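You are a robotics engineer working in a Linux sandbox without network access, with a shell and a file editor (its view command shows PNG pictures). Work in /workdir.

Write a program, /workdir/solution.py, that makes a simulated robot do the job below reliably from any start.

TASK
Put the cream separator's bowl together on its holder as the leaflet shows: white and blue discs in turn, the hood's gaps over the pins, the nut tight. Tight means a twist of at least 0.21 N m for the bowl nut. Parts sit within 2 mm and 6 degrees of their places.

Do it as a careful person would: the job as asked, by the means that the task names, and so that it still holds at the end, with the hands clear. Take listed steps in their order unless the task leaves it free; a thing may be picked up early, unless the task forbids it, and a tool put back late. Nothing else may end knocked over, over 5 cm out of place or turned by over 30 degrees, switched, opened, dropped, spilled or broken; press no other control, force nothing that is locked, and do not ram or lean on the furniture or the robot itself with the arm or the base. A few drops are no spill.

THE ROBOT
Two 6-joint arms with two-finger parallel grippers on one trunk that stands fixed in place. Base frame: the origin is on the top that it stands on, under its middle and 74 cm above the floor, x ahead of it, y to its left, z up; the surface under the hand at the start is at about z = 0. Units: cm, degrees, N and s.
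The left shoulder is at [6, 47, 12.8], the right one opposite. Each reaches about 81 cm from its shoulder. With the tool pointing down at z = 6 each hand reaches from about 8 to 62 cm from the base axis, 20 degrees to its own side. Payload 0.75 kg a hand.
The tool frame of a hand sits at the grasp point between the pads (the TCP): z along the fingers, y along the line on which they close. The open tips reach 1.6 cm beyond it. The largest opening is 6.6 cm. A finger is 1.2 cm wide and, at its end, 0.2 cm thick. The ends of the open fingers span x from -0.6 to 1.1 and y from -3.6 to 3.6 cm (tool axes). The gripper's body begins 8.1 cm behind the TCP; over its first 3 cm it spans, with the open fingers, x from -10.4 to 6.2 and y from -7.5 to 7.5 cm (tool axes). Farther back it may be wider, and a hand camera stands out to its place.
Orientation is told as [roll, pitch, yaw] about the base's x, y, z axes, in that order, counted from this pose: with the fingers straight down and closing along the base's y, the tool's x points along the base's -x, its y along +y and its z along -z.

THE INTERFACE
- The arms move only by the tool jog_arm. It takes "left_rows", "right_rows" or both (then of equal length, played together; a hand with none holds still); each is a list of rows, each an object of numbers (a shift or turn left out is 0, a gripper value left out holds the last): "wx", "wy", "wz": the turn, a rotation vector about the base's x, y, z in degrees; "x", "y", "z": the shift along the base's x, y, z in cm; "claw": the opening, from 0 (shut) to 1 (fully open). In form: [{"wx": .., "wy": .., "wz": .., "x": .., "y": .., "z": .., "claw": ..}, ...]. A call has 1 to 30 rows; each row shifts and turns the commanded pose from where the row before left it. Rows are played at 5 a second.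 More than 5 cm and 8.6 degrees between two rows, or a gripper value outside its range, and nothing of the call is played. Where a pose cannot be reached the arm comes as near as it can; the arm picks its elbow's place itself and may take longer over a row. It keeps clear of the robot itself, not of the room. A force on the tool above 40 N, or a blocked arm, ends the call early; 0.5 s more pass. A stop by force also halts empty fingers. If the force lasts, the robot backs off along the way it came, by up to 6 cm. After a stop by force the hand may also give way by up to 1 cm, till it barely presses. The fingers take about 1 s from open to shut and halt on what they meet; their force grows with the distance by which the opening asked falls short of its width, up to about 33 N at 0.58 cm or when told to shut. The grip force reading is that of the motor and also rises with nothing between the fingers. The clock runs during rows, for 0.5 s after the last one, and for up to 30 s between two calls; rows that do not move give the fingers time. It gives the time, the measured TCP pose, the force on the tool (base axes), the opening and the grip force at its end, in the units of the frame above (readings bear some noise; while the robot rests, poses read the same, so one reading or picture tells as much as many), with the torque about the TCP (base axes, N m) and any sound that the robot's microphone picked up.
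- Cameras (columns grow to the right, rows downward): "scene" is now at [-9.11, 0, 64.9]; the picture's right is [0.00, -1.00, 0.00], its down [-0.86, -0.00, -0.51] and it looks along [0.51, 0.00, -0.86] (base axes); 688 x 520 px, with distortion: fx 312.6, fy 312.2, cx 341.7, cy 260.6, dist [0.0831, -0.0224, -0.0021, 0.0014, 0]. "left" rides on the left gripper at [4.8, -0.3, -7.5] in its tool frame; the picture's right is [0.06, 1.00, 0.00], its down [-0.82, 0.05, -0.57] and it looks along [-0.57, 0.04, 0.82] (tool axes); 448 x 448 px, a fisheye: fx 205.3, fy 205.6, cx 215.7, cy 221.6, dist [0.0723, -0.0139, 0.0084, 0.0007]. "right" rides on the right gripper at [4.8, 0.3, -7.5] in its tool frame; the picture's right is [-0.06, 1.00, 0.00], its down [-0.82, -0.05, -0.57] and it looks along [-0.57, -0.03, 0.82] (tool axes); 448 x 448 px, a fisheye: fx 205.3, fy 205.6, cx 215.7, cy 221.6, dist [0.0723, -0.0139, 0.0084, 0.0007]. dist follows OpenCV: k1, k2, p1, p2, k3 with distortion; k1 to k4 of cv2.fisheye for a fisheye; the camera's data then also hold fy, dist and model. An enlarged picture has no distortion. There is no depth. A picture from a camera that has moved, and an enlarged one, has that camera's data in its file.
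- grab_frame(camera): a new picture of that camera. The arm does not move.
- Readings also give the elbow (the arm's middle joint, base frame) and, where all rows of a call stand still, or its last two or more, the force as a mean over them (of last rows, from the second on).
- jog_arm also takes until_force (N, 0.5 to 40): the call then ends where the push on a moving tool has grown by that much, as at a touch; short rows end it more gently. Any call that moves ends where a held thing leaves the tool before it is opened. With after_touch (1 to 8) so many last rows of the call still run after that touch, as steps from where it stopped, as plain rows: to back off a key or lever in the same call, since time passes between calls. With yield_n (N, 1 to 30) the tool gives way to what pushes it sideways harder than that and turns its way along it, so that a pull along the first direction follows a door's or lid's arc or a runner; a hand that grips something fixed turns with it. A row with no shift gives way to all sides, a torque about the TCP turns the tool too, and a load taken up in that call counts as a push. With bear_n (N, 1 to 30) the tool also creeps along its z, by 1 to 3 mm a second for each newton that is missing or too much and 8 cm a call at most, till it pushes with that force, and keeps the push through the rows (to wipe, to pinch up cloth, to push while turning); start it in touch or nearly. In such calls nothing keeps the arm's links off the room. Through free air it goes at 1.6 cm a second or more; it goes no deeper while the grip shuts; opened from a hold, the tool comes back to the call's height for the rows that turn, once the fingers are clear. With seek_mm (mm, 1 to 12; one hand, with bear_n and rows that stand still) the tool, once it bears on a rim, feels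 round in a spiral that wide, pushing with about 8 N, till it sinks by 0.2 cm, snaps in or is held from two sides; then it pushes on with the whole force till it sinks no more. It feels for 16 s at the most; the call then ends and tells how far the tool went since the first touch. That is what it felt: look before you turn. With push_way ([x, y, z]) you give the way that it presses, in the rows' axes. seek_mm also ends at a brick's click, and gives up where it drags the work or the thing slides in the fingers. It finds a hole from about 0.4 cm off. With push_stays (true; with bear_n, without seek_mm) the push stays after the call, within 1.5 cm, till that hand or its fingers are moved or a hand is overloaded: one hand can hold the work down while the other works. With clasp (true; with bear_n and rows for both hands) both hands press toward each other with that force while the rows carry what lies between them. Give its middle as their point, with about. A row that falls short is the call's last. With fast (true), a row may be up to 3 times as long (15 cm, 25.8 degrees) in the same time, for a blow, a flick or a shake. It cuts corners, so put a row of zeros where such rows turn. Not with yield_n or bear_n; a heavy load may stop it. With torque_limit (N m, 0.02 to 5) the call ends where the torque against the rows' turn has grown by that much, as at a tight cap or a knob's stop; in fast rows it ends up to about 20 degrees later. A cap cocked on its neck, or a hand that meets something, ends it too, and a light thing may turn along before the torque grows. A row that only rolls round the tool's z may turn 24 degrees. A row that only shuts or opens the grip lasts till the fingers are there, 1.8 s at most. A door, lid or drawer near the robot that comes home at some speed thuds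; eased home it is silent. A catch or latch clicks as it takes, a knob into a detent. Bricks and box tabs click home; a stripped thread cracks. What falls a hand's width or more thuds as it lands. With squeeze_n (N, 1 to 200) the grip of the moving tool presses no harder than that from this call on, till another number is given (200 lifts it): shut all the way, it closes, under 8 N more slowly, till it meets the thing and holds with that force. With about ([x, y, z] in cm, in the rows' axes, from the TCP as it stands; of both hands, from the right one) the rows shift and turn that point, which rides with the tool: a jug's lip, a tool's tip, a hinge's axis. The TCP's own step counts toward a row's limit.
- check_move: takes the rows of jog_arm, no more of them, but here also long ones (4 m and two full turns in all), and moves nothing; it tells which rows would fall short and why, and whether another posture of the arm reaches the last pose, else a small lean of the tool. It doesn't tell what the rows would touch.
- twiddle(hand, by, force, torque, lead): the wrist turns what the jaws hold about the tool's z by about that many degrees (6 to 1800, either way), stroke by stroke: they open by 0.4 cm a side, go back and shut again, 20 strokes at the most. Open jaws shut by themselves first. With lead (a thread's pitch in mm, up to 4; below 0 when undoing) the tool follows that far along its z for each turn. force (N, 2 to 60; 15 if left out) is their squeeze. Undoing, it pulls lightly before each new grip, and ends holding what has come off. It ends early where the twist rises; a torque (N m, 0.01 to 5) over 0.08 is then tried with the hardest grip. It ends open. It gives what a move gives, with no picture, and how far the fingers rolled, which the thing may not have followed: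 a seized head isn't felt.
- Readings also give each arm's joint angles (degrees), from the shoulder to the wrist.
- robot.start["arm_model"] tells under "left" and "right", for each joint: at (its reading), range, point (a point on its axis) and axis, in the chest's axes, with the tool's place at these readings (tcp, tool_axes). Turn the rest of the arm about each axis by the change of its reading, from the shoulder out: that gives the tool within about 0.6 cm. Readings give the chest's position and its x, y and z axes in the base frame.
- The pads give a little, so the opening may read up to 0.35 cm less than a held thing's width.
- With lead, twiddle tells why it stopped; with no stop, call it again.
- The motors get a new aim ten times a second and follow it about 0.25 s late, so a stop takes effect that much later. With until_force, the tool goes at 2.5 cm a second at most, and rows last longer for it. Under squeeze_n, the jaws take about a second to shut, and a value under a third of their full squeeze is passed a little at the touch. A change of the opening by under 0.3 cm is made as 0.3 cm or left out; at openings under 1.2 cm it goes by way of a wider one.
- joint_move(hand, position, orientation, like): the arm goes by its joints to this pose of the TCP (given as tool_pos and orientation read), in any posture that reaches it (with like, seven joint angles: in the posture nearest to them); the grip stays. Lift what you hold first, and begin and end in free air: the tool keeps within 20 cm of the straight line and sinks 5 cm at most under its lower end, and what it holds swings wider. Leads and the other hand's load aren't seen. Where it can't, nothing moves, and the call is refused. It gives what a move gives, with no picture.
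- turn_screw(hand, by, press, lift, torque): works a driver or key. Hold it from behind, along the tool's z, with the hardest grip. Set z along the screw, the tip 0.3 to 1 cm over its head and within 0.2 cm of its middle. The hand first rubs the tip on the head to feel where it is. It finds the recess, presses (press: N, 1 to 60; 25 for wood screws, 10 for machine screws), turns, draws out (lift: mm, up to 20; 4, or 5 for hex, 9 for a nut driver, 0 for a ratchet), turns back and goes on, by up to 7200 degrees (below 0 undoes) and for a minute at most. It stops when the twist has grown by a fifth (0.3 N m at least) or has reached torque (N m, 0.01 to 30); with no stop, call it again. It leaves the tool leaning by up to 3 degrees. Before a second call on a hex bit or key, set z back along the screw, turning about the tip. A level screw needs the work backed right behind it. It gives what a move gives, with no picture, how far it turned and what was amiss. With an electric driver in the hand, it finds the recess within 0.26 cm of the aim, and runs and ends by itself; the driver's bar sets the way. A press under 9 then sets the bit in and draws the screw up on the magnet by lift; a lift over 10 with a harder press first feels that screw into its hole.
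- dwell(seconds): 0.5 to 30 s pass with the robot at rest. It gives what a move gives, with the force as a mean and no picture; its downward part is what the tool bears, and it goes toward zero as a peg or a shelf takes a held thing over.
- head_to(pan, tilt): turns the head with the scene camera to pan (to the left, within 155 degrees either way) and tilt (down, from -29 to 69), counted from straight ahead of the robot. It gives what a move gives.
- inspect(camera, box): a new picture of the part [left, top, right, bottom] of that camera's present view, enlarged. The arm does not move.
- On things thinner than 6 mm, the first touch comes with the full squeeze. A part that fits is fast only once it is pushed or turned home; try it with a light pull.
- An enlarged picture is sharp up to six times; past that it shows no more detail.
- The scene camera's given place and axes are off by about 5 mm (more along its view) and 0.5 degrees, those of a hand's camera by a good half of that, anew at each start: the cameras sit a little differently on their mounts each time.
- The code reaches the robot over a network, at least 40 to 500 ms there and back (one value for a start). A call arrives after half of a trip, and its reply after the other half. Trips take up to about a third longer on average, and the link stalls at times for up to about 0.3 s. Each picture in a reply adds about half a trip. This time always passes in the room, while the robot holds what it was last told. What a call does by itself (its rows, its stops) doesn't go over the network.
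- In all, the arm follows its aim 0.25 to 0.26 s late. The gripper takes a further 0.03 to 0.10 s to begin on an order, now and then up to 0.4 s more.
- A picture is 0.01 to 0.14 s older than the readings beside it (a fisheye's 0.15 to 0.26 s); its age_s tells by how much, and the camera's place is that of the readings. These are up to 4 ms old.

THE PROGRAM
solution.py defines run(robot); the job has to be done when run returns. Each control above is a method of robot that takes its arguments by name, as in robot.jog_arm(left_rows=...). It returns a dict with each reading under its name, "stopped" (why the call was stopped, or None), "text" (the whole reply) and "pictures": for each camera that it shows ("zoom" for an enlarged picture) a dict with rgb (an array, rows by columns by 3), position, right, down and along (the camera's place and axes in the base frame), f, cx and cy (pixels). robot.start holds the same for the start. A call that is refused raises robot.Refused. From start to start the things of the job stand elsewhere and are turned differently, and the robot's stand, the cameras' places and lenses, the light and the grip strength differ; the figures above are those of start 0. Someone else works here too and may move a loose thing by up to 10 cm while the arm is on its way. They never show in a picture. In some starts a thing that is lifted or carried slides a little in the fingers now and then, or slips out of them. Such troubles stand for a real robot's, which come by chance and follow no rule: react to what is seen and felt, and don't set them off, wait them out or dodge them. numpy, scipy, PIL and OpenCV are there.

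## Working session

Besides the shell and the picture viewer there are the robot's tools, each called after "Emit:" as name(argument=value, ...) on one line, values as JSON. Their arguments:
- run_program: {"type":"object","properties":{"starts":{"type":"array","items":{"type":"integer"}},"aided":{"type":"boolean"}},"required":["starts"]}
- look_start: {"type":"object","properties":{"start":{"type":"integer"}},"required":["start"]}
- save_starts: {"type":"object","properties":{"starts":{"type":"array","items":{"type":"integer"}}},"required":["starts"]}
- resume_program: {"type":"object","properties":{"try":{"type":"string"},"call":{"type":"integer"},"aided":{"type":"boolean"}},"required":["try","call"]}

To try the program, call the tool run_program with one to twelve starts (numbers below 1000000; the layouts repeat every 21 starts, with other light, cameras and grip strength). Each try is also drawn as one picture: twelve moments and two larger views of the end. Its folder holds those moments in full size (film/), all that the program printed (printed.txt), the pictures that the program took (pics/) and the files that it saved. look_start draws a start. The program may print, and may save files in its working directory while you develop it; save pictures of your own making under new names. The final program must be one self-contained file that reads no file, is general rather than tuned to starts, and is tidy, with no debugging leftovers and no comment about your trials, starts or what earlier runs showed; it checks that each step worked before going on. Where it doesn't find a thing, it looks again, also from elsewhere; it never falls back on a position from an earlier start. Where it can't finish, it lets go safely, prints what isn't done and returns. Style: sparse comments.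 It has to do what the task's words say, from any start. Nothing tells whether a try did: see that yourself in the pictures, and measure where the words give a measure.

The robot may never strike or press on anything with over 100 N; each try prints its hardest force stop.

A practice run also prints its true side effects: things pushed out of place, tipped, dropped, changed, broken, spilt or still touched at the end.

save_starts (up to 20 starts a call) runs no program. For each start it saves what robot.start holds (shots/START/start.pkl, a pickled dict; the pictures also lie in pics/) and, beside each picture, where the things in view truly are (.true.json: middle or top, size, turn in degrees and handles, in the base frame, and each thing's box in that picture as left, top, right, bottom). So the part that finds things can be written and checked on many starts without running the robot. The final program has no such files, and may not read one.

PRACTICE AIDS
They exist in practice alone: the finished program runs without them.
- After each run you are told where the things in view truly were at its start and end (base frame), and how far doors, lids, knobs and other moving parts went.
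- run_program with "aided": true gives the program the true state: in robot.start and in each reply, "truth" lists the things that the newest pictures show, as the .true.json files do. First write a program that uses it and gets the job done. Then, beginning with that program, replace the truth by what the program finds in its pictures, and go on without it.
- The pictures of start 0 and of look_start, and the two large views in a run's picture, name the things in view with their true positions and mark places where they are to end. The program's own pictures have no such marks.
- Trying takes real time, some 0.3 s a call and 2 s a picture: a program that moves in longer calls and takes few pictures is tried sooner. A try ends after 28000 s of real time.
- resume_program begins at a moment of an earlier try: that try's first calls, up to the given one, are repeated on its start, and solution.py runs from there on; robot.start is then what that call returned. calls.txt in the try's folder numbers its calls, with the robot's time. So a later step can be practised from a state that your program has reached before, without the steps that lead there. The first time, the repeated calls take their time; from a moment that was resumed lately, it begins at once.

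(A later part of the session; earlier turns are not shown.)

```bash
cd /workdir && cat src/e_room.py
```

```text
# -------------------------------------------------------------------- room

ORDER = ["base", "ring", "cone"] + ["white disc", "blue disc"] * 4 + ["white disc", "top disc", "hood", "nut"]
SPINDLE_TOP, STEP_TOP = 12.0, 3.5
# Where each part rests at first (height, tilts to try) and the likeness that leaves no doubt about it.
RESTS = {"base": (0, (0, 11, 22), 0.52), "ring": (1.3, (0,), 0.68), "cone": (0, (0, 11, 22), 0.6),
         "white disc": (2, (0,), 0.8), "blue disc": (2, (0,), 0.6), "top disc": (2, (0,), 0.6),
         "hood": (0, (0, 11), 0.6), "nut": (0, (0,), 0.62)}
# The tilts that a fallen part may have.
LEANING, TOPPLED, OVERTURNED = (0, 11, 22, 33, 44), (88, 98, 108, 118), (136, 147, 158, 169, 180)
FALLS = {"ring": [LEANING], "nut": [LEANING[:3]], "white disc": [LEANING, OVERTURNED],
         "blue disc": [LEANING, OVERTURNED], "top disc": [LEANING, TOPPLED, OVERTURNED]}


def block(T, low, high, radius=0.0, x=0.0, y=0.0):
    """An obstacle: a prism along T's z whose plan is a rectangle grown by a radius."""
    return inv(T @ frame(p=UP * (low + high) / 2)), np.array([x, y, (high - low) / 2]), radius


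def rod(a, b, radius, x=0.0):
    return block(frame(swing(UP, unit(b - a)), a), 0, norm(b - a) + radius, radius, x)


def clearance(blocks, poses, balls):
    """How far the balls, carried to each of the poses, stay from the blocks."""
    poses = np.array(poses)
    P = balls[:, :3] @ poses[:, :3, :3].transpose(0, 2, 1) + poses[:, None, :3, 3]
    least = np.full(P.shape[:2], np.inf)
    for back, half, radius in blocks:
        x, y, z = np.moveaxis(abs(apply(back, P)) - half, 2, 0)
        plan = np.hypot(np.maximum(x, 0), np.maximum(y, 0)) + np.minimum(np.maximum(x, y), 0) - radius
        least = np.minimum(least, np.hypot(np.maximum(plan, 0), np.maximum(z, 0)) + np.minimum(np.maximum(plan, z), 0))
    return least - balls[:, 3]


class Room:
    """What stands on the bench, as far as the cameras have shown it."""

    def __init__(self, robot, arms):
        self.robot, self.arms = robot, arms
        self.holder = self.machine = self.leaflet = None
        self.boards, self.ring_rest, self.parts, self.stack, self.blanks, self.fallen = [], [], [], [], [], set()

    def enlarged(self, whole, points):
        uv = whole.project(points)
        box = np.clip(np.r_[uv.min(0), uv.max(0)], 0, whole.rgb.shape[1::-1] * 2)
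        if min(box[2:] - box[:2]) < 40:
            return whole
        return View(self.robot.inspect(camera="scene", box=[int(v) for v in box])["pictures"]["zoom"])

    def survey(self, pan=0):
        """Looks over the bench with the head's camera."""
        self.robot.head_to(pan=pan, tilt=54)
        whole = View(self.robot.grab_frame(camera="scene")["pictures"]["scene"])
        views = [self.enlarged(whole, grid(xs, ys, (0, 8)))
                 for xs in ((-4, 29), (24, 60)) for ys in ((-70, -20), (-24, 24), (20, 70))]
        if self.holder is None:
            self.holder = next((b for b in find(views, HOLDER_KIND) if b.support > 0.5), None)
            if self.holder is None:
                return
            self.holder.T, self.holder.sigma = upright(self.holder.p * (1, 1, 0), yaw_of(self.holder.T)), np.zeros(6)
        self.machine = self.machine or self.find_machine(whole)
        self.leaflet = self.leaflet or self.find_leaflet(whole)
        for kind in KINDS.values():
            self.find_parts(views, kind)
        if len(self.boards) < 2 and not self.stack:
            self.boards = [b for b in map(self.find_board, (1, -1)) if b]

    def missing(self, kind):
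        """How many parts of this kind are neither in the bowl nor surely seen."""
        have = self.stack + [arm.held for arm in self.arms if arm.held] + [b for b in self.parts if b.sure]
        return ORDER.count(kind.name) - sum(b.kind is kind for b in have)

    def known(self, kind, without=None):
        """The parts whose places one of this kind cannot share; a ring may lie over any loose one."""
        return self.stack + [b for b in self.parts if b.sure and b is not without and kind.shape is not RING]

    def search(self, views, kind, count, covers, without=None):
        """The parts of a kind that these views show, apart from those known; a fallen one may lie anyhow."""
        rests, known = [RESTS[kind.name][:2]], self.known(kind, without)
        if kind in self.fallen:
            rests += itertools.product((0, 1.2), FALLS.get(kind.name, [LEANING, TOPPLED]))
        found = [b for rest in rests for b in find(views, kind, *rest, count, known, [*covers, *self.stack])]
        for body in found:
            body.support -= 0.06 * (kind.colour == "steel" and tilt_of(body.T) > 30)
        bulk = np.c_[kind.bulk, np.zeros(len(kind.bulk))]
        found = [b for b in found if clearance(self.fixtures()[1:], [b.T], bulk).min() > -2.5]
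        return sorted(found, key=lambda b: -b.support)

    def find_parts(self, views, kind, covers=()):
        """Adds the missing parts of a kind, doubtful ones too, where these views show them best."""
        count = self.missing(kind)
        if count <= 0:
            return
        found = self.search(views, kind, count + len(self.blanks), covers)
        for body in found:
            blanks = [tried for k, p, tried in self.blanks if k is kind and norm((p - body.p)[:2]) < 3]
            body.support -= 0.2 * len(blanks)
            body.sure, body.tried = body.support > RESTS[kind.name][2], list(blanks[-1]) if blanks else []
        doubtful = [b for b in self.parts if b.kind is kind and not b.sure]
        known, best = self.known(kind), []
        for body in sorted(found + doubtful, key=lambda b: -b.support):
            if body.support > 0.25 and all(norm((body.p - b.p)[:2]) > 3 for b in known + best):
                best.append(body)
        self.parts = [b for b in self.parts if b not in doubtful] + best[:count]

    def forget(self, part, place):
        self.parts.remove(part)
        self.blanks.append((part.kind, place, part.tried))

    def pegs(self):
        return [p for b in self.boards for p in apply(b.T, pegs(np.sign(b.p[1] - self.holder.p[1])))]

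    def astray(self, part):
        return part.kind in self.fallen and all(norm((p - part.p)[:2]) > 1.5 for p in self.pegs())

    def off_axis(self, p):
        return norm((p - self.holder.p)[:2])

    def find_board(self, side):
        discs = np.array([b.p[:2] for b in self.parts if "disc" in b.kind.name and b.sure
                          and side * (b.p[1] - self.holder.p[1]) > 0])
        if len(discs) < 4:
            return None

        def misses(T):
            offsets = discs[:, None] - apply(T, pegs(side))[:, :2]
            return offsets[np.arange(len(discs)), norm(offsets, axis=2).argmin(1)]
        poses = [upright((*disc, 2) - rot(UP * yaw) @ peg, yaw)
                 for yaw in rad(np.arange(0, 360, 1.5)) for peg in pegs(side) for disc in discs[:2]]
        T = min(poses, key=lambda T: (np.minimum(norm(misses(T), axis=1), 2) ** 2).sum())
        T[:2, 3] += np.median(misses(T), axis=0)
        return Body(board(side), T, spread(0, 1.5, 0.3, 0)) if np.median(norm(misses(T), axis=1)) < 0.7 else None

    def find_machine(self, whole):
        machine = next((b for b in find([whole], MACHINE_KIND) if b.support > 0.35), None)
        if machine is None:
            return None
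        view = self.enlarged(whole, machine.p + grid((-14, 14), (-14, 14), (0, 20)))
        fit(view, [machine], reaches=(8, 6, 4, 3))

        def spouts(T):
            lines = [ends + side * unit(np.cross(ends[1] - ends[0], ends[0] - view.T[:3, 3]))
                     for ends in apply(T, SPOUTS) for side in (0.95, -0.95)]
            X, D, _ = view.outline(Body(Shape([], lines=lines), np.eye(4)), [machine], 2)
            return view.agreement(*view.normals(np.eye(4), X, D), 1).sum() / np.sqrt(len(X) + 30) if len(X) else 0
        machine.T = max((upright(machine.p * (1, 1, 0), yaw) for yaw in rad(np.arange(0, 360, 2))), key=spouts)
        return machine

    def find_leaflet(self, whole):
        best, steps = (0.5, None), grid([0], [0], [0], span(14, 0.5), span(28, 0.5), [0])
        for yaw in rad(np.arange(-130, -49, 4)):
            leaflet = Body(LEAFLET, upright(self.holder.p + (25, 0, 0), yaw), spread(0, 3, 1, 0.1))
            scores = scan(whole, *edge_points(whole, [leaflet], [], 100), leaflet.p, steps, 1.5)
            if scores.max() > best[0]:
                leaflet.T = nudged(leaflet.T, steps[scores.argmax()])
                best = scores.max(), leaflet
        if best[1]:
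            fit(whole, [best[1]])
        return best[1]

    def fixtures(self):
        """The obstacles that stay put, the bench first; those known only from afar are grown by their doubt."""
        mast = frame(p=(-1, 0, 0))
        out = [block(mast, -9, -0.5, 200), block(mast, 0, 70, 4.5), block(mast, 0, 2, 7)]
        for arm in self.arms:
            foot = frame(p=arm.shoulder * (1, 1, 0))
            out += [block(foot, 0, 1.5, 10.5), block(foot, 0, 6, 7), block(foot, 0, 16, 5)]
        if self.holder:
            out.append(block(self.holder.T, 0, 1, 0, 5.2, 3.6))
        if self.machine:
            T = self.machine.T
            out += [block(T, 0, 3, 9.2), block(T, 0, 12, 7), block(T, 11, 20, 8.4), block(T, 23.5, 35, 12.5)]
            out += [rod(a, b, 2.2) for a, b in apply(T, SPOUTS)]
        if self.leaflet:
            T = self.leaflet.T
            out += [block(T @ frame(rot([-0.497, 0, 0])), 0, 31, 1.2, 21), block(T @ frame(p=(0, 11, 0)), 0, 2, 0, 21, 9)]
        return out + [block(b.T, 0, 0.9, 0, 13.8, 9) for b in self.boards]

    def blocks(self, without=None):
        """All obstacles, the bench first, but for one part that is to be taken."""
        out = self.fixtures()
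        out += [block(frame(p=p), -2, 2.5, 1.1) for p in self.pegs() if not without or norm((p - without.p)[:2]) > 1.5]
        in_bowl = without and self.stack and self.off_axis(without.p) < 3
        for body in self.parts + ([] if in_bowl else self.stack):
            if body is not without:
                profile = body.kind.profile
                out += [block(body.T, z0, z1, max(r0, r1)) for (r0, z0), (r1, z1) in zip(profile, profile[1:])]
        return out + [block(self.holder.T, 0, SPINDLE_TOP + 0.5, 0.7)] * bool(in_bowl)

    def route(self, arm, B, anyhow=False):
        """The best way to a pose, over and around the obstacles; with anyhow, even one that is not quite free."""
        A, balls, blocks = arm.T, arm.balls(), self.blocks()

        def via(T, height, back):
            inward = (arm.shoulder - T[:3, 3]) * (1, 1, 0)
            rise = max(0, height - (apply(T, balls[:, :3])[:, 2] - balls[:, 3]).min())
            return frame(T[:3, :3], T[:3, 3] + UP * rise + unit(inward) * np.clip(norm(inward) - 22, 0, back))
        ways = [arm.arc(A, B)] if norm((A - B)[:3, 3]) < 6 else []
        for height, out, into in grid((8.5, 14.5, 21), (0, 7, 18), (0, 7, 18)):
            A1, B1 = via(A, height, out), via(B, height, into)
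            ways.append(arm.line(A, A1, 2.5) + arm.arc(A1, B1) + arm.line(B1, B, 2.5))
        ends = clearance(blocks, [A, B], balls).min(0)
        wanted, least = np.minimum(ends, 3), np.minimum(ends - 0.6, 0.3)
        rated = []
        for way in ways:
            room = clearance(blocks, way, balls)
            steps = norm(np.diff([T[:3, 3] for T in [A, *way]], axis=0), axis=1) + 0.3
            cost = 0.1 * len(way) + steps @ (np.maximum(wanted - room, 0) ** 2).max(1)
            cost += max(0, max(map(arm.stretch, way)) - max(58, arm.stretch(A), arm.stretch(B))) * 10
            rated.append((cost, (room > least).all(), way))
        rated.sort(key=lambda r: r[0])
        for _, free, way in rated:
            if free and clearance(blocks, [arm.forearm(T) for T in way], FOREARM_BALLS).min() > 0:
                return way
        if anyhow:
            return rated[0][2]
        raise Trouble(f"no free way for the {arm.side} arm")
```

```bash
cd /workdir && sed -n 1,330p src/f_job.py
```

```text
# --------------------------------------------------------------------- job

STEEP = 0.55
# How far the tool can lean to set a part down, and the tilt from which that part still comes to rest upright.
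LEAN_RANGE, RIGHTING_TILT = (-65, 80), 63


def approach(T):
    """Where the hand comes to a part from: along its axis, or from above if it lies on its side."""
    return T[:3, 2] * np.sign(T[2, 2]) if abs(T[2, 2]) > STEEP else UP


def righting(in_hand):
    """The tool's lean that brings a held part most nearly upright, and the tilt that then remains."""
    needed = deg(np.arctan2(-in_hand[0, 2], -in_hand[2, 2]))
    lean = np.clip(needed, *LEAN_RANGE)
    return lean, needed - lean


class Grip:
    """How a part is held and set down.

    The pads meet it at a height on its axis, depth behind the tips, and show its width.
    Its foot is lined up at each of the stops, and let go at end over its seat if it lags by less than slack.
    Each of the tries is a turn about its grip, in the holder's axes, with which it is offered to the seat.
    """

    def __init__(self, height, depth, lean, opening, force, width, stops, end, shut=0.0, slack=0.45, tries=((0, 0, 0),)):
        self.height, self.depth, self.lean, self.opening, self.shut = height, depth, lean, opening, shut
        self.force, self.width, self.stops, self.end, self.slack = force, width, stops, end, slack
        self.tries = [(0, 0, 0), *tries]

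    def pose(self, T, yaw, lean):
        R = swing(UP, approach(T)) @ heading(yaw, lean)
        return frame(R, apply(T, UP * self.height) - R @ (np.clip(lean / 60, 0, 0.24), 0, TIP - self.depth))

    def across(self):
        """The grip for the same part when it lies on its side."""
        return Grip(self.height + 0.55, 0.6, -15, self.opening, self.force, self.width, self.stops, self.end)


OFF_A_PEG = Grip(0.12, 0.5, 20, 6.6, 12, 5.9, [12.4], 0.6)
OFF_THE_BENCH = Grip(0.12, 0.16, 0, 6.6, 12, 5.9, [12.4], 0.5)
FEELING = [(0, 0, 0), (0, 1.5, 0), (0, -1.5, 0), (1.5, 0, 0), (-1.5, 0, 0), (0, 0, 6), (0, 0, -6)]
GRIPS = {"base": Grip(5, 0.1, 15, 3.5, 200, 1.3, [3.2], -0.4, tries=FEELING),
         "ring": Grip(0.2, 0.18, 0, 4.4, 8, 5.4, [12.8, 4.9], 0.4, shut=6.0),
         "cone": Grip(3.6, 0.1, 20, 4.5, 15, 2.0, [12.4], 0.0),
         "white disc": OFF_A_PEG, "blue disc": OFF_A_PEG,
         "top disc": Grip(2.5, 0.1, 20, 5, 15, 2.77, [12.4], 0.3),
         "hood": Grip(6.15, 0.1, 20, 5.5, 200, 3.62, [12.4, 5.5], -0.5, slack=0.27, tries=FEELING),
         "nut": Grip(0.45, 0.1, 0, 4.8, 20, 2.97, [12.5], -0.5)}
# The height of each part's foot in the bowl; the nut's before it is turned.
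SEATS = [1.4, 3.2, 3.5] + [3.6 + 0.34 * k for k in range(9)] + [6.7, 3.6, 11.65]
NUT_HOME = 10.8
KEYED = ("base", "hood")


class Job:
    def __init__(self, robot):
        self.arms = [Arm(robot, side) for side in ("left", "right")]
        self.room = Room(robot, self.arms)
        self.arm, self.taken, self.released = self.arms[0], None, None

    # Getting about.

    @staticmethod
    def home(arm, bearing=None):
        bearing = rad(20) * np.sign(arm.shoulder[1]) if bearing is None else bearing
        return frame(heading(bearing), (*(arm.shoulder[:2] + 24 * np.array([np.cos(bearing), np.sin(bearing)])), 24))

    def nearest(self, p):
        """The arm that reaches a place from straight above with most ease."""
        return min(self.arms, key=lambda arm: arm.stretch(frame(DOWN, p)))

    def withdraw(self, arm):
        """Parks an arm before anything is known of the room: straight back first, then aside."""
        self.arm, back = arm, self.home(arm, arm.bearing(arm.T[:3, 3]))
        arm.follow(arm.arc(arm.T, back) + arm.arc(back, self.home(arm)))

    def park(self, arm):
        if arm.distance(self.home(arm)) > 5:
            arm.offset = arm.usual_offset
            arm.follow(self.room.route(arm, self.home(arm), anyhow=True))

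    def travel(self, arm, T, opening=None):
        if arm is not self.arm:
            self.park(self.arm)
        self.arm, arm.offset, arm.wide = arm, arm.usual_offset, opening or arm.wide
        arm.follow(self.room.route(arm, T), opening=opening)
        if arm.distance(T) > 4:
            raise Trouble(f"the {arm.side} arm fell short of its aim")

    def rise(self, arm):
        """Lifts the hand and its load straight up till they are clear of what they stood in."""
        balls, T = arm.balls(), arm.T
        low = (apply(T, balls[:, :3])[:, 2] - balls[:, 3]).min()
        clear = SPINDLE_TOP + 0.8 if self.room.holder and self.room.off_axis(T[:3, 3]) < 8 else min(low + 4, 8)
        if clear > low + 0.3:
            arm.move(raised(T, clear - low))

    # Looking.

    def survey(self):
        room = self.room
        for pan in (0, 25, -25):
            if not (room.holder and room.machine and room.leaflet and len(room.boards) == 2):
                room.survey(pan)
        if room.holder is None:
            raise Trouble("the holder is not to be seen")
        room.ring_rest = [block(b.T, -2, 0, 4) for b in room.parts if b.shape is RING]

    def calibrate(self, arm):
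        """Learns how far the arm's readings are off, from a look at the holder and the boards."""
        room = self.room
        for lean, height in ((20, 14), (12, 17), (28, 16)):
            self.travel(arm, frame(heading(arm.bearing(room.holder.p), lean), room.holder.p + UP * height))
            view, cover = arm.picture(), [arm.cover()]
            marks = [Body(HOLDER, room.holder.T, spread(0, 1, 0, 0))] + [b.copy() for b in room.boards]
            turns = grid(*[span(rad(8), rad(0.6))] * 2, span(rad(6), rad(2)), [0], [0], [0])
            shift_camera(view, marks, marks + cover, turns, 1.5)
            fit(view, marks, spread(3, 3, 2, 2), cover, (8, 6, 5, 4))
            shift_camera(view, marks, marks + cover, shifts(1, 0.1, 0.4))
            fit(view, marks, spread(1.5, 1.5, 1, 1), cover)
            if all(b.support > 0.6 for b in marks if b.seen > 30) and marks[0].seen > 30:
                arm.seen_at(view.T @ view.hand)
                arm.usual_offset = arm.offset
                room.holder.T, room.boards = marks[0].T, marks[1:]
                return
            if marks[0].support > 0.7:
                room.boards = [b for b, mark in zip(room.boards, marks[1:]) if mark.support > 0.4 or mark.seen <= 30]
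        raise Trouble(f"the {arm.side} hand's camera does not make out the holder")

    @staticmethod
    def follow_part(view, part, others, reach):
        """Fits a part that lies within reach of where it is thought to be; gives its likeness."""
        if reach > 1:
            shift_body(view, part, others, shifts(reach, reach / 16, 1.2, turn=20 * (abs(part.T[2, 2]) < STEEP)), 2.0)
        shift_body(view, part, others, shifts(min(reach, 0.8), 0.06, 0.4, 0.2))
        fit(view, [part], None, others)
        return likeness(view, part, others)

    @staticmethod
    def look_closer(arm, view, part, others, turn):
        """Fits a part in an enlarged picture, trying turns of up to so many degrees either way."""
        view = arm.enlarged(view, apply(view.place(part), part.kind.bulk))
        fit(view, [part], None, others, (6, 4))
        turn_body(view, part, others, span(min(rad(turn), part.kind.period / 2), rad(1)))
        fit(view, [part], None, others, (4, 3, 2, 2))

    def sight(self, arm, part, reach):
        """Looks at a loose part from the hand, and around for it if it does not show well there."""
        room, view, before = self.room, arm.picture(), part.p.copy()
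        others = [arm.cover()] + [b for b in room.parts + room.stack if b is not part and norm((b.p - part.p)[:2]) < 12]
        part.sigma = spread(2, 3, 0.6, 0.5)
        score, astray = self.follow_part(view, part, others, reach), reach > 1 and room.astray(part)
        if astray:
            refine(view, part, others, 10)
            score = likeness(view, part, others)
        if score < 0.55 or astray:
            for body in room.search([view], part.kind, 1, others[:1], part):
                if body.support > max(score + 0.02 + 0.02 * norm(body.p - before), 0.45):
                    part.T, score = body.T, body.support
        if score < 0.55:
            room.fallen.add(part.kind)
        if score < 0.4:
            room.forget(part, before)
            raise Trouble(f"the {part.kind.name} is not where it was seen")
        part.sure = True
        if reach > 1 and part.kind.period:
            self.look_closer(arm, view, part, others, 90)

    def check_hold(self, arm, view, others, turn=0):
        """Finds how the held part sits in the fingers now."""
        held = arm.held
        if abs(arm.opening - held.grip.width) > 0.5:
            raise Trouble(f"the {held.kind.name} has left the fingers")
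        others, slid = [arm.cover(), *others], held.copy()
        score = self.follow_part(view, held, others, 0.4)
        if score < 0.55:
            tool, T = view.T @ view.hand, view.place(slid)
            moves = grid(span(rad(20), rad(2)), span(1, 0.1), span(1, 0.1))
            turns, lever = moves[:, :1] * tool[:3, 1], T[:3, 3] - apply(tool, UP * TIP)
            steps = np.c_[turns, Rotation.from_rotvec(turns).apply(lever) - lever + moves[:, 1:] @ tool[:3, ::2].T]
            shift_body(view, slid, others, steps)
            better = self.follow_part(view, slid, others, 0.2)
            if better > score:
                held.T, score = slid.T, better
        if score < 0.3:
            raise Trouble(f"the {held.kind.name} does not show in the fingers")
        if turn and held.kind.period:
            self.look_closer(arm, view, held, others, turn)

    def watch(self, arm, part=None, turn=0):
        """Looks at the bowl and corrects the arm's pose and the held part's by it; gives the view and what is in it."""
        arm.offset = arm.usual_offset
        view, marks = arm.picture(), [b.copy() for b in (self.room.holder, *self.room.stack)]
        cover = [b for b in (arm.cover(), arm.held, part) if b]
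        for reach in (0, 0.8, 2) if arm.held else (0.8, 2):
            view.T = arm.T @ arm.mount
            if reach:
                shift_camera(view, marks, marks + cover, shifts(reach, reach / 16, 0.4 * reach, 0.2 * reach), reach)
            fit(view, marks, spread(0.1, 0.1, 0.05, 0.05) * (2 if reach else 1), cover, (3, 2, 2, 1.5))
            if sum(b.seen * (b.support - 0.4) for b in marks) > 0:
                break
        else:
            raise Trouble("the bowl does not look as it should")
        arm.seen_at(view.T @ view.hand)
        if arm.held:
            self.check_hold(arm, view, marks, turn)
        return view, marks + cover

    def locate(self, kind):
        """A loose part of this kind; looks again, and from elsewhere, till one is surely seen."""
        room = self.room
        sweep = [(arm, bearing, radius) for radius in (26, 44) for bearing in (-25, 20, 65) for arm in self.arms]
        for place in (0, 25, -25, *sweep, None):
            parts = [b for b in room.parts if b.kind is kind and (b.sure or place is None)]
            if parts:
                return min(parts, key=lambda b: norm(b.p - self.arm.shoulder) + 2 * room.off_axis(b.p) + 50 * len(b.tried)
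                           + 99 * ((b.p - room.holder.p)[1] * self.arm.shoulder[1] < 0) - 300 * (room.off_axis(b.p) < 8))
            if place:
                room.fallen.add(kind)
            if isinstance(place, int):
                self.park(self.arm)
                room.survey(place)
            elif place:
                arm, bearing = place[0], rad(place[1]) * -np.sign(place[0].shoulder[1])
                p = arm.shoulder[:2] + place[2] * np.array([np.cos(bearing), np.sin(bearing)])
                T = frame(heading(bearing, -10), (*p, 19))
                if abs(p[1]) < 62 and clearance(room.blocks(), [T], arm.balls()).min() > 3 and self.within_reach(arm, [T]):
                    self.travel(arm, T, FULL_OPENING)
                    room.find_parts([arm.picture()], kind, [arm.cover()])
        raise Trouble(f"no {kind.name} is to be seen")

    # Taking a part.

    def goal(self, kind, in_hand, z, yaw):
        """The tool's pose that has a part upright over the holder, with the hand turned about to yaw."""
        seat = upright((*self.room.holder.p[:2], z), yaw_of((self.room.stack or [self.room.holder])[0].T))
        turn = wrap(yaw - yaw_of((seat @ inv(in_hand))[:3, :3] @ DOWN))
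        return seat @ upright((0, 0, 0), np.pi * round(turn / np.pi) if kind.name in KEYED else turn) @ inv(in_hand)

    def grip_for(self, part):
        grip = GRIPS[part.kind.name]
        if part.T[2, 2] <= STEEP:
            return OFF_A_PEG if part.T[2, 2] < -STEEP else grip.across()
        return OFF_THE_BENCH if part.shape is DISC and self.room.astray(part) else grip

    def over(self, part, G, less=0.0):
        """The pose over a part from which the open fingers come down to G."""
        grip, floor = self.grip_for(part), SPINDLE_TOP + 1 if self.room.off_axis(part.p) < 6 else 5.6
        height = max(part.kind.height + 1.5, 3.5, floor - part.p[2]) - grip.height + grip.depth
        return frame(G[:3, :3], G[:3, 3] + approach(part.T) * ((height if part.T[2, 2] > STEEP else 4.5) - less))

    def choose_grip(self, part, habit):
        """The arm, yaw and lean that take a part with room to spare and can set it down, too."""
        room, grip, kind = self.room, self.grip_for(part), part.kind
        yaws = yaw_of(part.T) + rad(np.arange(30, 390, 60)) if kind.shape is NUT else rad(np.arange(0, 360, 10))
        leans = [lean for lean in range(grip.lean - 30, 21 if kind.shape is RING else 41, 10) if lean >= -15]
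        standing, choices, poses, costs = part.T[2, 2] > STEEP, [], [], []
        if not standing:
            leans = range(-45, 46, 15)
        if abs(part.T[2, 2]) <= STEEP:
            yaws = np.arctan2(part.T[1, 2], part.T[0, 2]) + np.array([0, np.pi])

        def alike(a, b):
            return a[0] is b[0] and abs(wrap(a[1] - b[1])) < rad(25) and abs(a[2] - b[2]) <= 10
        for arm, yaw, lean in itertools.product(self.arms, yaws, leans):
            G = grip.pose(part.T, yaw, lean)
            way = self.over(part, G), self.over(part, G, 1.5), G
            cost, in_hand = max(arm.strain(way[0]), arm.strain(G)) + 0.3 * (arm is not self.arm), inv(G) @ part.T
            if cost < 500:
                if standing:
                    cost += arm.strain(self.goal(kind, in_hand, grip.stops[0] + 1, arm.bearing(room.holder.p)))
                    cost += ((lean - grip.lean) / 8) ** 2
                else:
                    cost += (lean / 30) ** 2 + (righting(in_hand)[1] / 12) ** 2
                cost += 2 * sum(alike((arm, yaw, lean), choice) for choice in part.tried)
                choices.append((arm, yaw, lean))
                poses.append(way)
                costs.append(cost + habit * min(arm.distance(way[0]), 6))
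        if choices:
            balls = hand_balls(grip.opening)
            free = clearance(room.blocks(part), np.concatenate(poses), balls).reshape(len(poses), 3, -1).min(1)
            costs += 6 * np.maximum(np.minimum(balls[:, 3], 2) - free, 0).max(1) ** 2 + 500 * (free.min(1) < -1)
        for _ in range(80):
            if not choices or costs.min() > 500:
                break
            best = costs.argmin()
            if self.within_reach(choices[best][0], poses[best]):
                return choices[best]
            costs += [1.5 * alike(choice, choices[best]) for choice in choices]
            costs[best] = np.inf
        room.forget(part, part.p)
        raise Trouble(f"the {kind.name} lies out of reach")

    def within_reach(self, arm, way):
        inward = unit((arm.shoulder - way[-1][:3, 3]) * (1, 1, 0))
        try:
            return arm.reaches([*self.room.route(arm, way[0]), *way, nudged(way[-1], np.r_[0, 0, 0, 0.5 * inward])])
        except Trouble:
            return False

    def pick(self, part):
        kind, in_bowl = part.kind, self.room.off_axis(part.p) < 5
        for look in range(6):
            arm, yaw, lean = self.choose_grip(part, 0.3 * look ** 2)
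            part.tried.append((arm, yaw, lean))
            grip = self.grip_for(part)
            ready = self.over(part, grip.pose(part.T, yaw, lean))
            if look and arm.distance(ready) < 2:
                break
            self.travel(arm, ready, grip.opening)
            self.sight(arm, part, 2.5)
            part.tried.pop()
        else:
            raise Trouble(f"the hand does not come to rest over the {kind.name}")
        arm.settle(self.over(part, grip.pose(part.T, yaw, lean), 0.5), 0.12)
        arm.move(grip.pose(part.T, yaw, lean))
        self.sight(arm, part, 0.8)
        G = grip.pose(part.T, yaw, lean)
        if arm.distance(G) < 1.6:
            arm.settle(G, 0.1, 3)
        if arm.distance(G) > 0.6:
            raise Trouble(f"the fingers do not come round the {kind.name}")
        arm.claw(grip.shut, grip.force)
        if abs(arm.opening - grip.width) > 0.45:
            if in_bowl:
```

```bash
cd /workdir && sed -n 331,640p src/f_job.py
```

```text
                self.room.parts.remove(part)
                self.released = part
            raise Trouble(f"the fingers missed the {kind.name}")
        self.room.parts.remove(part)
        arm.held = Body(kind.shape, inv(arm.T) @ part.T, np.r_[rad([3, 5, 3]), 0.25, 0.2, 0.25], kind, True)
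        arm.held.grip, self.taken = grip, self.taken if in_bowl and self.taken else part
        arm.move(self.over(part, arm.T) if in_bowl else raised(arm.T, 4))
        self.check_hold(arm, arm.picture(), [], 20)

    # Putting it on.

    def aim(self, arm, z, offer):
        held, holder = arm.held, self.room.holder
        T = self.goal(held.kind, held.T, z, yaw_of(arm.T[:3, :3] @ DOWN))
        if arm.strain(T) > 500:
            raise Trouble(f"the {held.kind.name} has slid too far in the fingers")
        pivot = raised(holder.T, z + held.grip.height)
        return pivot @ frame(rot(rad(offer))) @ inv(pivot) @ T

    def align(self, arm, z, within, offer=(0, 0, 0)):
        for look in range(5):
            self.watch(arm, turn=12 if look == 0 else 0)
            T = self.aim(arm, z, offer)
            if norm(gap(T, arm.T) * (4, 4, 4, 1, 1, 0.3)) < 1.3 * within:
                return
            arm.settle(T, within, height=0.3)
        if arm.distance(T) > 0.4:
            raise Trouble(f"the {arm.held.kind.name} does not come over the bowl's middle")

    def lower(self, arm, z, offer=(0, 0, 0)):
        """Lowers the held part toward a height; gives the height that its foot is then seen at."""
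        T = self.aim(arm, z, offer)
        arm.move(T, np.clip(arm.distance(T) / 5, 0.4, 1.5), free=False)
        self.watch(arm)
        return (arm.T @ arm.held.T)[2, 3]

    def put_on(self, arm):
        room, kind, grip = self.room, arm.held.kind, arm.held.grip
        seat, last = SEATS[len(room.stack)], grip.stops[-1]
        above = self.goal(kind, arm.held.T, grip.stops[0] + 1, arm.bearing(room.holder.p))
        if arm.strain(above) > 500 or self.taken.T[2, 2] <= STEEP:
            self.put_back(arm)
            raise Trouble(f"the {kind.name} needs another grip")
        self.travel(arm, above)
        for stop in grip.stops[:-1]:
            self.align(arm, stop, 0.2 if kind.shape is RING else 0.1)
            if self.lower(arm, last) > last + 0.8:
                raise Trouble(f"the {kind.name} sticks on the way down")
        for count, offer in enumerate(grip.tries):
            self.align(arm, last, 0.07, offer)
            if self.lower(arm, seat + grip.end, offer) < seat + max(grip.end, 0) + grip.slack + 0.04 * count:
                return self.let_go(arm)
            arm.move(self.aim(arm, last, offer), free=False)
        raise Trouble(f"the {kind.name} does not go down to its seat")

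    def let_go(self, arm):
        self.released = Body(arm.held.shape, arm.T @ arm.held.T, kind=arm.held.kind)
        self.open_up(arm)

    def open_up(self, arm):
        arm.held = None
        arm.relax()
        arm.claw(arm.wide)
        self.rise(arm)

    def free_spot(self, arm):
        """The tool's pose that has the held part just over a free spot, upright if it can be, or else on its head."""
        room, balls, (lean, tilt) = self.room, arm.balls(), righting(arm.held.T)
        lean = lean if abs(tilt) < RIGHTING_TILT else wrap(lean + tilt + 180, 360)
        height = 0.4 - (balls[:, :3] @ heading(0, lean)[2] - balls[:, 3]).min()
        spots = grid(np.arange(8, 50, 3), span(42, 3), rad(np.arange(0, 360, 30)))
        poses = [frame(heading(yaw, lean), (x, y, height)) for x, y, yaw in spots]
        poses = [G for G in poses if arm.strain(G) < 20 and arm.stretch(G) > 24]
        free = clearance(room.blocks()[1:] + room.ring_rest, poses, balls).min(1)
        costs = [arm.strain(G) + 0.05 * norm((G - self.taken.T)[:2, 3]) for G in poses] + np.maximum(5 - free, 0) ** 2
        for best in np.argsort(costs)[:40]:
            if free[best] > 0.5 and self.within_reach(arm, [raised(poses[best], 4), poses[best]]):
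                return poses[best], abs(tilt) < RIGHTING_TILT
        raise Trouble(f"there is no room to set the {arm.held.kind.name} down")

    def put_back(self, arm):
        """Sets the held part down where it was taken from; one that was toppled is stood up on a free spot."""
        part = self.taken
        G, T = part.T @ inv(arm.held.T), part.T
        if min(T[2, 2], -G[2, 2]) <= STEEP or not self.within_reach(arm, [raised(G, 4), G]):
            G, stands = self.free_spot(arm)
            p = apply(G @ arm.held.T, part.kind.middle) * (1, 1, 0)
            T = upright(p) if stands else frame(DOWN, p + UP * part.kind.height)
            self.room.fallen.add(part.kind)
        self.travel(arm, raised(G, 4))
        arm.settle(raised(G, 3), 0.1)
        arm.move(G, 0.8, free=False)
        part.T = T
        self.room.parts.append(part)
        self.open_up(arm)

    @staticmethod
    def see_ring(arm, view, ring, others):
        """Finds a ring that lies round the spindle, and places it as if the base stood right in the holder's middle."""
        holder, base, cover = others
        view, base.sigma = arm.enlarged(view, apply(ring.T, ring.kind.bulk)), spread(0, 1, 0.15, 0)
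        fit(view, [holder, base], spread(0.2, 0.2, 0.12, 0.2), [cover], (10, 8, 6, 4, 3, 2))
        shift_ring(view, ring, others, shifts(2.4, 0.1))
        shift_ring(view, ring, others, shifts(0.12, 0.02))
        ring.support = likeness(view, ring, others)
        ring.T[:2, 3] += (holder.p - base.p)[:2]

    def ease_ring(self, ring):
        """Spreads the fingers inside a ring that rides on the base's step, and so pushes it off into its seat."""
        middle, grip = self.room.holder.p, GRIPS["ring"]
        arm, way = self.nearest(middle), unit((middle - ring.p) * (1, 1, 0))
        R = heading(arm.bearing(middle) + wrap(np.arctan2(way[0], -way[1]) - arm.bearing(middle), np.pi))
        G = frame(R, middle + UP * STEP_TOP - R @ (0.25, 0, TIP))
        self.travel(arm, raised(G, 10), 3)
        arm.settle(raised(G, 9.5), 0.2)
        arm.move(raised(G, 1.5))
        self.watch(arm, ring)
        arm.settle(raised(G, 1.2), 0.1, height=0.3)
        arm.claw(2.2)
        arm.move(raised(G, -0.15), 0.4, free=False)
        G[2, 3] = arm.T[2, 3] + 0.06
        arm.move(G, free=False)
        arm.claw(grip.width)
        arm.move(frame(R, G[:3, 3] + 0.25 * way), free=False)
        arm.claw(grip.opening)
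        self.rise(arm)

    def seated(self, arm, view, part, others, play):
        """Fits a part that ought to be in its seat; tells whether it is."""
        if part.shape is RING:
            self.see_ring(arm, view, part, others)
            return part.support > 0.3 and self.room.off_axis(part.p) < play
        height = part.p[2]
        fit(view, [part], None, others, (3, 2, 2, 1.5))
        shown = likeness(view, part, others) > 0.48
        if shown and part.kind.period:
            self.look_closer(arm, view, part, others, 30 if part.shape is NUT else 10)
            shown = part.support > 0.5
        part.support = likeness(view, part, others)
        return shown and part.p[2] < height + 0.5 and self.room.off_axis(part.p) < 0.4 and tilt_of(part.T) < 5

    def check_seat(self, arm, play=0.14):
        """Takes the part that left the fingers into the bowl if it is seen in its seat, or else looks where it lies."""
        room, kind, yaw = self.room, self.released.kind, yaw_of(self.released.T)
        seat = np.r_[room.holder.p[:2], SEATS[len(room.stack)]]
        if room.off_axis(self.released.p) < 5:
            part = Body(kind.shape, upright(seat, yaw), spread(1.5, 3, 0.15, 0.15), kind)
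            view, others = self.watch(arm, part)
            others.remove(part)
            if self.seated(arm, view, part, others, play):
                part.T, part.sigma = upright(seat, yaw_of(part.T)), spread(0.2, 0.5, 0.03, 0.02)
                room.stack.append(part)
                self.released = None
                return
            if kind.shape is RING and part.support > 0.2 and play < 0.235:
                self.ease_ring(part)
                return self.check_seat(self.arm, play + 0.017)
            for height in np.arange(seat[2] + 0.6, SPINDLE_TOP + 0.5, 1.2):
                body = Body(kind.shape, upright(np.r_[seat[:2], height], yaw), spread(4, 3, 0.4, 0.5), kind)
                self.follow_part(view, body, others, 0.8)
                refine(view, body, others, 10)
                body.support = likeness(view, body, others)
                part = max(part, body, key=lambda b: b.support)
            if part.support > 0.45:
                part.sure, part.tried = True, []
                room.parts.append(part)
        self.released = None
        if room.missing(kind):
            room.fallen.add(kind)
            self.park(arm)
            room.survey()
        raise Trouble(f"the {kind.name} is not in its seat")

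    def recover(self):
        """Gets the hand clear after a step that went wrong."""
        arm = self.arm
        if not arm.held:
            return self.open_up(arm)
        arm.relax()
        try:
            self.check_hold(arm, arm.picture(), [])
        except Trouble:
            return self.let_go(arm)
        self.rise(arm)

    def attempt(self, step, *arguments):
        for failures in range(12):
            try:
                if failures:
                    self.recover()
                if failures in (4, 8) and self.arm.held:
                    self.put_back(self.arm)
                return step(*arguments)
            except Trouble as trouble:
                print(f"Setback: {trouble}")
                last = trouble
        raise last

    def add(self, kind):
        if not self.released:
            if not self.arm.held:
                self.pick(self.locate(kind))
            self.put_on(self.arm)
        self.check_seat(self.arm)

    # The nut.

    def see_nut(self, arm, nut, turn):
        nut.sigma = spread(0.5, 4, 0.2, 0.2)
        view, others = self.watch(arm, nut)
        if self.follow_part(view, nut, others, 0.4) < 0.35:
            raise Trouble("the nut does not show on the spindle")
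        if turn:
            self.look_closer(arm, view, nut, others, turn)

    def take_nut(self, arm, nut, force):
        """Brings the open fingers square to the nut's flats, and shuts them."""
        grip = GRIPS["nut"]
        for look in range(4):
            self.see_nut(arm, nut, 30 if look == 0 else 0)
            yaw = yaw_of(arm.T[:3, :3] @ DOWN)
            G = grip.pose(upright(nut.p), yaw + wrap(yaw_of(nut.T) + np.pi / 2 - yaw, np.pi / 3), 0)
            if arm.distance(G) < 0.13:
                break
            if arm.T[2, 3] > G[2, 3] + 1.5:
                arm.settle(raised(G, 1.4), 0.15)
            arm.settle(G, 0.07, 3)
        arm.relax()
        arm.claw(0, force)
        if abs(arm.opening - grip.width) > 0.3:
            raise Trouble("the fingers missed the nut's flats")

    def tighten(self, nut):
        """Runs the nut down stroke by stroke, and pulls it tight with a margin over the wrist's friction."""
        grip, frictions, snug = GRIPS["nut"], [0.1], False
        arm = self.nearest(nut.p)
        yaw = arm.bearing(nut.p) + rad(120)
        yaw += wrap(yaw_of(nut.T) + np.pi / 2 - yaw, np.pi / 3)
        self.travel(arm, self.over(nut, grip.pose(nut.T, yaw, 0)), FULL_OPENING)
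        for _ in range(16):
            self.take_nut(arm, nut, 200 if snug else 15)
            start, tight = deg(arm.twist(arm.T)), False
            if snug:
                for _ in range(20):
                    arm.roll(3, 1)
                    tight = arm.reply[arm.side + "_wrist_torque"][2] > np.median(frictions) + 0.45
                    if tight or arm.opening > grip.width + 0.2:
                        break
                snug = arm.opening > grip.width + 0.2
            else:
                snug = not arm.roll(start + 160, torque_limit=0.1)
                frictions += [] if snug else [abs(arm.reply[arm.side + "_wrist_torque"][2])]
            end = deg(arm.twist(arm.T))
            arm.relax()
            arm.claw(FULL_OPENING)
            nut.T = upright((*self.room.holder.p[:2], max(NUT_HOME, nut.p[2] - 0.15 * (start - end) / 360)),
                            yaw_of(nut.T) - rad(start - end))
            if tight:
                break
            arm.roll(-60 * np.floor(((30 if snug else 150) - end) / 60))
        else:
            raise Trouble("the nut does not come tight")
        self.rise(arm)
        self.see_nut(arm, nut, 10)
        if nut.p[2] > NUT_HOME + 0.3:
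            raise Trouble("the nut is tight but not down on the hood")

    def assemble(self):
        for arm in self.arms[::-1]:
            self.attempt(self.withdraw, arm)
        self.attempt(self.survey)
        for arm in self.arms[::-1]:
            self.attempt(self.calibrate, arm)
        for name in ORDER:
            self.attempt(self.add, KINDS[name])
        self.attempt(self.tighten, self.room.stack.pop())

    def stand_back(self):
        """Leaves nothing in the fingers and the hands clear."""
        if self.arm.held:
            self.put_back(self.arm)
        self.park(self.arm)


def run(robot):
    job = Job(robot)
    try:
        job.assemble()
    except Trouble as trouble:
        print(f"Not done: {', '.join(ORDER[len(job.room.stack):])} ({trouble})")
    try:
        job.attempt(job.stand_back)
    except Trouble as trouble:
        print(f"The hands are not clear: {trouble}")
```

```bash
cd /workdir && cat mk.sh sh.sh devlog.py faults.py lv.py; ls runs | tail -30
```

```text
#!/bin/sh
cd /workdir
if [ "$1" = final ]; then cat src/[a-z]_*.py > solution.py; else cat src/[a-z]_*.py devlog.py > solution.py; fi
if [ -n "$2" ]; then echo "REPLAY=('$1',$2)" >> solution.py; fi
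python3 -m py_compile solution.py && wc -l solution.py
#!/bin/sh
awk -v a=$2 -v b=$3 '$1>=a && $1<=b' /workdir/runs/$1/log.txt | grep -v "TEXT \['stops so far[^']*'\]$" | sed 's/; the commanded pose is now the measured one//; s/(the readings are from after the stop)//; s/  */ /g' | cut -c1-${4:-215}


# ---- development only
import pickle,time,sys,os,traceback
cv2.setNumThreads(1)
LOG=[]; TXT=[]; LASTL=[]
np.set_printoptions(precision=2,suppress=True,linewidth=170)
OUT=open('log.pkl','wb')
def log(tag,**k):
    pickle.dump(dict(tag=tag,**k),OUT)
    if tag=='fit': LOG.append(dict(tag=tag,**k))
def load(path):
    f=open(path,'rb'); L=[]
    while f.peek(1): L.append(pickle.load(f))
    return L
def say(*a): TXT.append(f'{SPY.n} {SPY.t:.0f}s '+' '.join(map(str,a)))
_print=print
def print(*a): say('PRINT',*a); _print(SPY.n,*a)
def pack(r):
    return dict(r,pictures={k:dict(p,rgb=cv2.imencode('.png',p['rgb'])[1]) for k,p in (r.get('pictures') or {}).items()})
def unpack(r):
    return dict(r,pictures={k:dict(p,rgb=cv2.imdecode(p['rgb'],1)) for k,p in r['pictures'].items()})
class Spy:
    def __init__(s,robot,replay=None):
        s.robot=robot; s.start=robot.start; s.Refused=robot.Refused; s.old=[]
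        if replay:
            L=load(f'/workdir/runs/{replay[0]}/log.pkl'); s.start=unpack(L[0]['r']); s.old=[l for l in L if l['tag']=='call' and l['n']<=replay[1]]
        s.truth=s.start.get('truth'); s.n=0; s.t=0; log('start',r=pack(s.start))
    def __getattr__(s,name):
        f=getattr(s.robot,name)
        def g(**k):
            if s.n<len(s.old):
                assert s.old[s.n]['name']==name,(s.n,name); r=unpack(s.old[s.n]['r'])
            else: r=f(**k)
            s.n+=1; s.t=r.get('t',s.t)
            if r.get('pictures'):
                s.truth=r.get('truth')
                for p in r['pictures'].values(): p['n']=s.n
            if name=='check_move' and 'short' in r['text']: say('CHECK',r['text'][:260])
            if name=='jog_arm':
                extra=[l for l in r['text'].split('\n') if not any(l.startswith(w) for w in ('t:','left_','right_','chest','head pan','left joints','right joints'))]
                if extra: say('TEXT',extra)
            log('call',name=name,k=k,r=pack(r),n=s.n); return r
        return g
_vinit=View.__init__
def vinit(s,p): _vinit(s,p); s.n=p.get('n',0)
View.__init__=vinit
def label(b): return b.kind.name if b.kind else 'holder' if b.shape is HOLDER else 'leaflet' if b.shape is LEAFLET else 'board' if len(b.shape.solids)==6 else '?'
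_fit=fit
def fit(view,bodies,*a,**k):
    r=_fit(view,bodies,*a,**k)
    log('fit',n=view.n,cam=view.T.copy(),hand=view.hand,bodies=[(label(b),b.T.copy(),b.held,b.support,b.seen) for b in bodies]); return r
TN={'base':('bowl base',5.3),'cone':('distributor cone',2.85),'hood':('bowl hood',3.6),'nut':('bowl nut',.65),'ring':('sealing ring',.2),'white disc':('white disc',1),'blue disc':('blue disc',1),'top disc':('red top disc',1.7)}
def tell(b,T):
    name,h=TN[b.kind.name]; c=apply(T,UP*h); txt=f'{b.kind.name} s{b.support:.2f} L{getattr(b,"L",0):.2f} {T[:3,3]} y{deg(yaw_of(T)):.0f} t{tilt_of(T):.1f}'
    ts=[t for t in SPY.truth or [] if t['name']==name]
    if ts:
        t=min(ts,key=lambda t:norm(c-t['centre'])); txt+=f" true {t['centre']} err {c-t['centre']} y{t['yaw']:.0f} t{t['tilt']}"
    return txt
_like=likeness
def likeness(v,b,o=()):
    b.L=_like(v,b,o); LASTL.append(b.L); return b.L
def around(cls,name,after):
    f=getattr(cls,name)
    def g(s,*a,**k):
        r=None
        try: r=f(s,*a,**k); return r
        finally:
            try: after(s,r,*a,**k)
            except Exception as e: say('logerr',name,repr(e))
    setattr(cls,name,g)
def _watch(s,r,arm,part=None,turn=0):
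    f=[l for l in LOG[-40:] if l['tag']=='fit' and l['bodies'][0][0]=='holder'][-1]; seen=sum(b[4] for b in f['bodies']); g=gap(arm.T,arm.forward(arm.q+arm.usual_offset)[0])
    say(f'watch#{f["n"]} seen {seen} sup {sum(b[4]*b[3] for b in f["bodies"])/max(seen,1):.2f} jump {deg(norm(g[:3])):.1f} {g[3:]}',*(['| held',tell(arm.held,arm.T@arm.held.T)] if arm.held else []))
around(Job,'watch',_watch)
around(Job,'sight',lambda s,r,arm,part,reach: say('sight',reach,tell(part,part.T)))
around(Job,'see_nut',lambda s,r,arm,nut,turn: say('nut',tell(nut,nut.T)))
around(Job,'within_reach',lambda s,r,arm,way: r or say('unreachable',arm.side,round(deg(arm.twist(way[-1]))),np.round(arm.wrist_angles(way[-1])),way[-1][:3,3]))
around(Job,'choose_grip',lambda s,r,part,habit: say('grip',part.kind.name,r and f'{r[0].side} twist {deg(wrap(r[1]-r[0].bearing(part.p))):.0f} lean {r[2]}'))
around(Job,'pick',lambda s,r,part: say('picked',s.arm.opening,s.arm.held and (tell(s.arm.held,s.arm.T@s.arm.held.T),s.arm.held.p)))
around(Job,'calibrate',lambda s,r,arm: say('calibrated',arm.side,arm.usual_offset,[(b[0],round(float(b[3]),2),int(b[4])) for b in [l for l in LOG if l['tag']=='fit'][-1]['bodies']],round(deg(yaw_of(s.room.holder.T)),1)))
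around(Job,'lower',lambda s,r,arm,z,turn=0: say(f'lowered to {z:.2f} {turn}:',r and round(r,2),arm.reply[arm.side+'_wrist_force']))
around(Room,'survey',lambda s,r,pan=0: say('survey',pan,s.holder.p,*[f'{b.kind.name} {b.support:.2f} {b.p.round(1)} t{tilt_of(b.T):.0f}' for b in s.parts if 'disc' not in b.kind.name or not b.sure or s.astray(b)],len(s.parts)))
around(Arm,'claw',lambda s,r,o,f=None: say('claw',o,s.opening,s.reply[s.side+'_finger_force']))
around(Arm,'roll',lambda s,r,a,*b,**k: say(f'roll {a:.0f} twist {deg(s.twist(s.T)):.0f}',s.opening,s.reply[s.side+'_wrist_force'],s.reply[s.side+'_wrist_torque']))
def _rs(s,r,arm,view,part,others,play):
    tr={t['name']:np.array(t['centre']) for t in SPY.truth or []}
    if part.shape is RING: say('ring seated',r,(part.p-s.room.holder.p)[:2],f'L {part.support:.2f}',*(['true',(tr['sealing ring']-tr['bowl base'])[:2],tr['sealing ring'][2]] if 'sealing ring' in tr and 'bowl base' in tr else []))
    else: say('seated',r,tell(part,part.T),'sup',[l for l in LOG if l['tag']=='fit'][-1]['bodies'][0][3])
around(Job,'seated',_rs)
around(Job,'ease_ring',lambda s,r,ring: say('eased ring',s.arm.side))
around(Job,'put_back',lambda s,r,arm: say('put back',s.taken.p,round(tilt_of(s.taken.T))))
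around(Job,'free_spot',lambda s,r,arm: say('spot',r and (r[0][:3,3],round(deg(arm.twist(r[0]))),np.round(arm.wrist_angles(r[0])),r[1],np.round(righting(arm.held.T)))))
_run=run
def run(robot):
    global SPY
    SPY=Spy(robot,globals().get('REPLAY')); t0=time.process_time()
    try: _run(SPY)
    except Exception: print(traceback.format_exc()[-700:])
    finally:
        OUT.close(); open('log.txt','w').write('\n'.join(TXT)+'\n'); _print(f'end: {SPY.n} calls {SPY.t:.0f}s cpu {time.process_time()-t0:.0f}')

# ---- development only: practice faults, to exercise the recovery
import random
FAULT={}
def plan():
    if not FAULT:
        r=random.Random(str(SPY.start['left_tool_pos'])+str(SPY.start['pictures']['left']['f'])); FAULT['r']=r
        a=r.uniform(0,6.28); FAULT['ring']=r.choice(RING_OFF)*np.array([np.cos(a),np.sin(a),0]) if RING_OFF else None
        FAULT['drops']=dict(r.sample(DROPS,NDROPS)); print('faults',FAULT['ring'],FAULT['drops'])
    return FAULT
_follow=Arm.follow
def follow(s,way,free=True,opening=None):
    F=plan(); h=s.held
    if h:
        h.moves=getattr(h,'moves',0)+1
        if F['drops'].get(h.kind.name)==h.moves:
            del F['drops'][h.kind.name]
            _follow(s,way[:int(len(way)*F['r'].uniform(.3,.8))+1],False)
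            s.play([s.command]*2,3.5 if h.shape is RING else min(6.6,s.opening+1.5)); s.play([s.command]*3); s.play([s.command]*2,h.grip.shut)
            raise Trouble(f'FAULT dropped {h.kind.name} at {(s.T@h.T)[:3,3]}')
    _follow(s,way,free,opening)
Arm.follow=follow
_let_go=Job.let_go
def let_go(s,arm):
    F=plan()
    if arm.held.shape is RING and F['ring'] is not None and s.room.off_axis(arm.T[:3,3])<3 and arm.T[2,3]<7:
        d=F['ring']; F['ring']=None; T=raised(arm.T,1 if norm(d)>.35 else .2); arm.move(T); arm.move(nudged(T,np.r_[0,0,0,d]))
    _let_go(s,arm)
Job.let_go=let_go
_put_on=Job.put_on
def put_on(s,arm):
    global righting
    F=plan()
    if 'flips' not in F: F['flips']=set(F['r'].sample([k for k in FLIPS if k not in F['drops']],NFLIPS)); print('flips',F['flips'])
    h=arm.held
    if h.kind.name in F['flips']:
        F['flips'].remove(h.kind.name); old=righting; righting=lambda T:(-88 if 'disc' in h.kind.name else -70,0)
        try: G,_=s.free_spot(arm)
        finally: righting=old
        s.travel(arm,raised(G,3)); arm.move(G); arm.play([arm.command]*2,6.6); arm.play([arm.command]*5); arm.move(raised(G,8)); arm.play([arm.command]*2,0)
        raise Trouble(f'FAULT flipped {h.kind.name} at {G[:3,3]}')
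    _put_on(s,arm)
Job.put_on=put_on
from dev import *
import os
def unpack(r): return dict(r,pictures={k:dict(p,rgb=cv2.imdecode(p['rgb'],1)) for k,p in r['pictures'].items()})
def load(path):
    f=open(path,'rb'); L=[]
    while f.peek(1): L.append(pickle.load(f))
    return L[0] if len(L)==1 else L
class Run:
    def __init__(s,run):
        s.L=load(f'runs/{run}/log.pkl'); s.calls={l['n']:l for l in s.L if l['tag']=='call'}
        s.fits={}
        for l in s.L:
            if l['tag']=='fit': s.fits.setdefault(l['n'],[]).append(l)
    def reply(s,n):
        while s.calls[n]['name']!='jog_arm': n-=1
        return s.calls[n]['r']
    def pic(s,n):
        while not s.calls[n]['r']['pictures']: n-=1
        return n
    def get(s,n):
        n=s.pic(n); r=unpack(s.calls[n]['r']); v=View(list(r['pictures'].values())[0]); v.n=n; v.truth=r.get('truth'); B={}; side=s.calls[n]['k']['camera']
        for f in s.fits.get(n,[]):
            v.T=f['cam'].copy(); v.hand=f['hand']
            for i,(name,T,held,*_) in enumerate(f['bodies']):
                k=KINDS.get(name); sh=k.shape if k else HOLDER if name=='holder' else board(1 if i==1 else -1) if name=='board' else None
                if sh: B[name,i,len(f['bodies'])]=Body(sh,T.copy(),kind=k,held=held)
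        cov=[Body(fingers(s.reply(n)[side+'_opening'])[0],np.eye(4),held=True)] if side!='scene' else []
        return v,list(B.values()),cov
def out(ims,cols):
    if os.path.exists('pics/a.png'): os.remove('pics/a.png')
    mont(ims,'pics/a.png',cols)
def show(run,ns,cols=3,z=1.2):
    R=Run(run); ims=[]
    for n in ns:
        v,B,c=R.get(abs(n)); im=draw(v,B if n>0 else [],c,z=z*448/v.rgb.shape[1]); cv2.putText(im,f'{v.n}',(3,14),0,.5,(0,255,255)); ims.append(im)
    out(ims,cols)
if __name__=='__main__':
    show(sys.argv[1],[int(a) for a in sys.argv[4:]],int(sys.argv[2]),float(sys.argv[3]))
019_start37
019_start38
019_start47
019_start48
019_start52
019_start57
020_start58
020_start59
020_start60
020_start61
020_start63
020_start64
020_start65
020_start66
020_start67
020_start68
020_start69
020_start70
021_start58
021_start69
021_start70
021_start71
021_start72
021_start73
021_start74
021_start75
021_start76
021_start77
021_start78
021_start79
```

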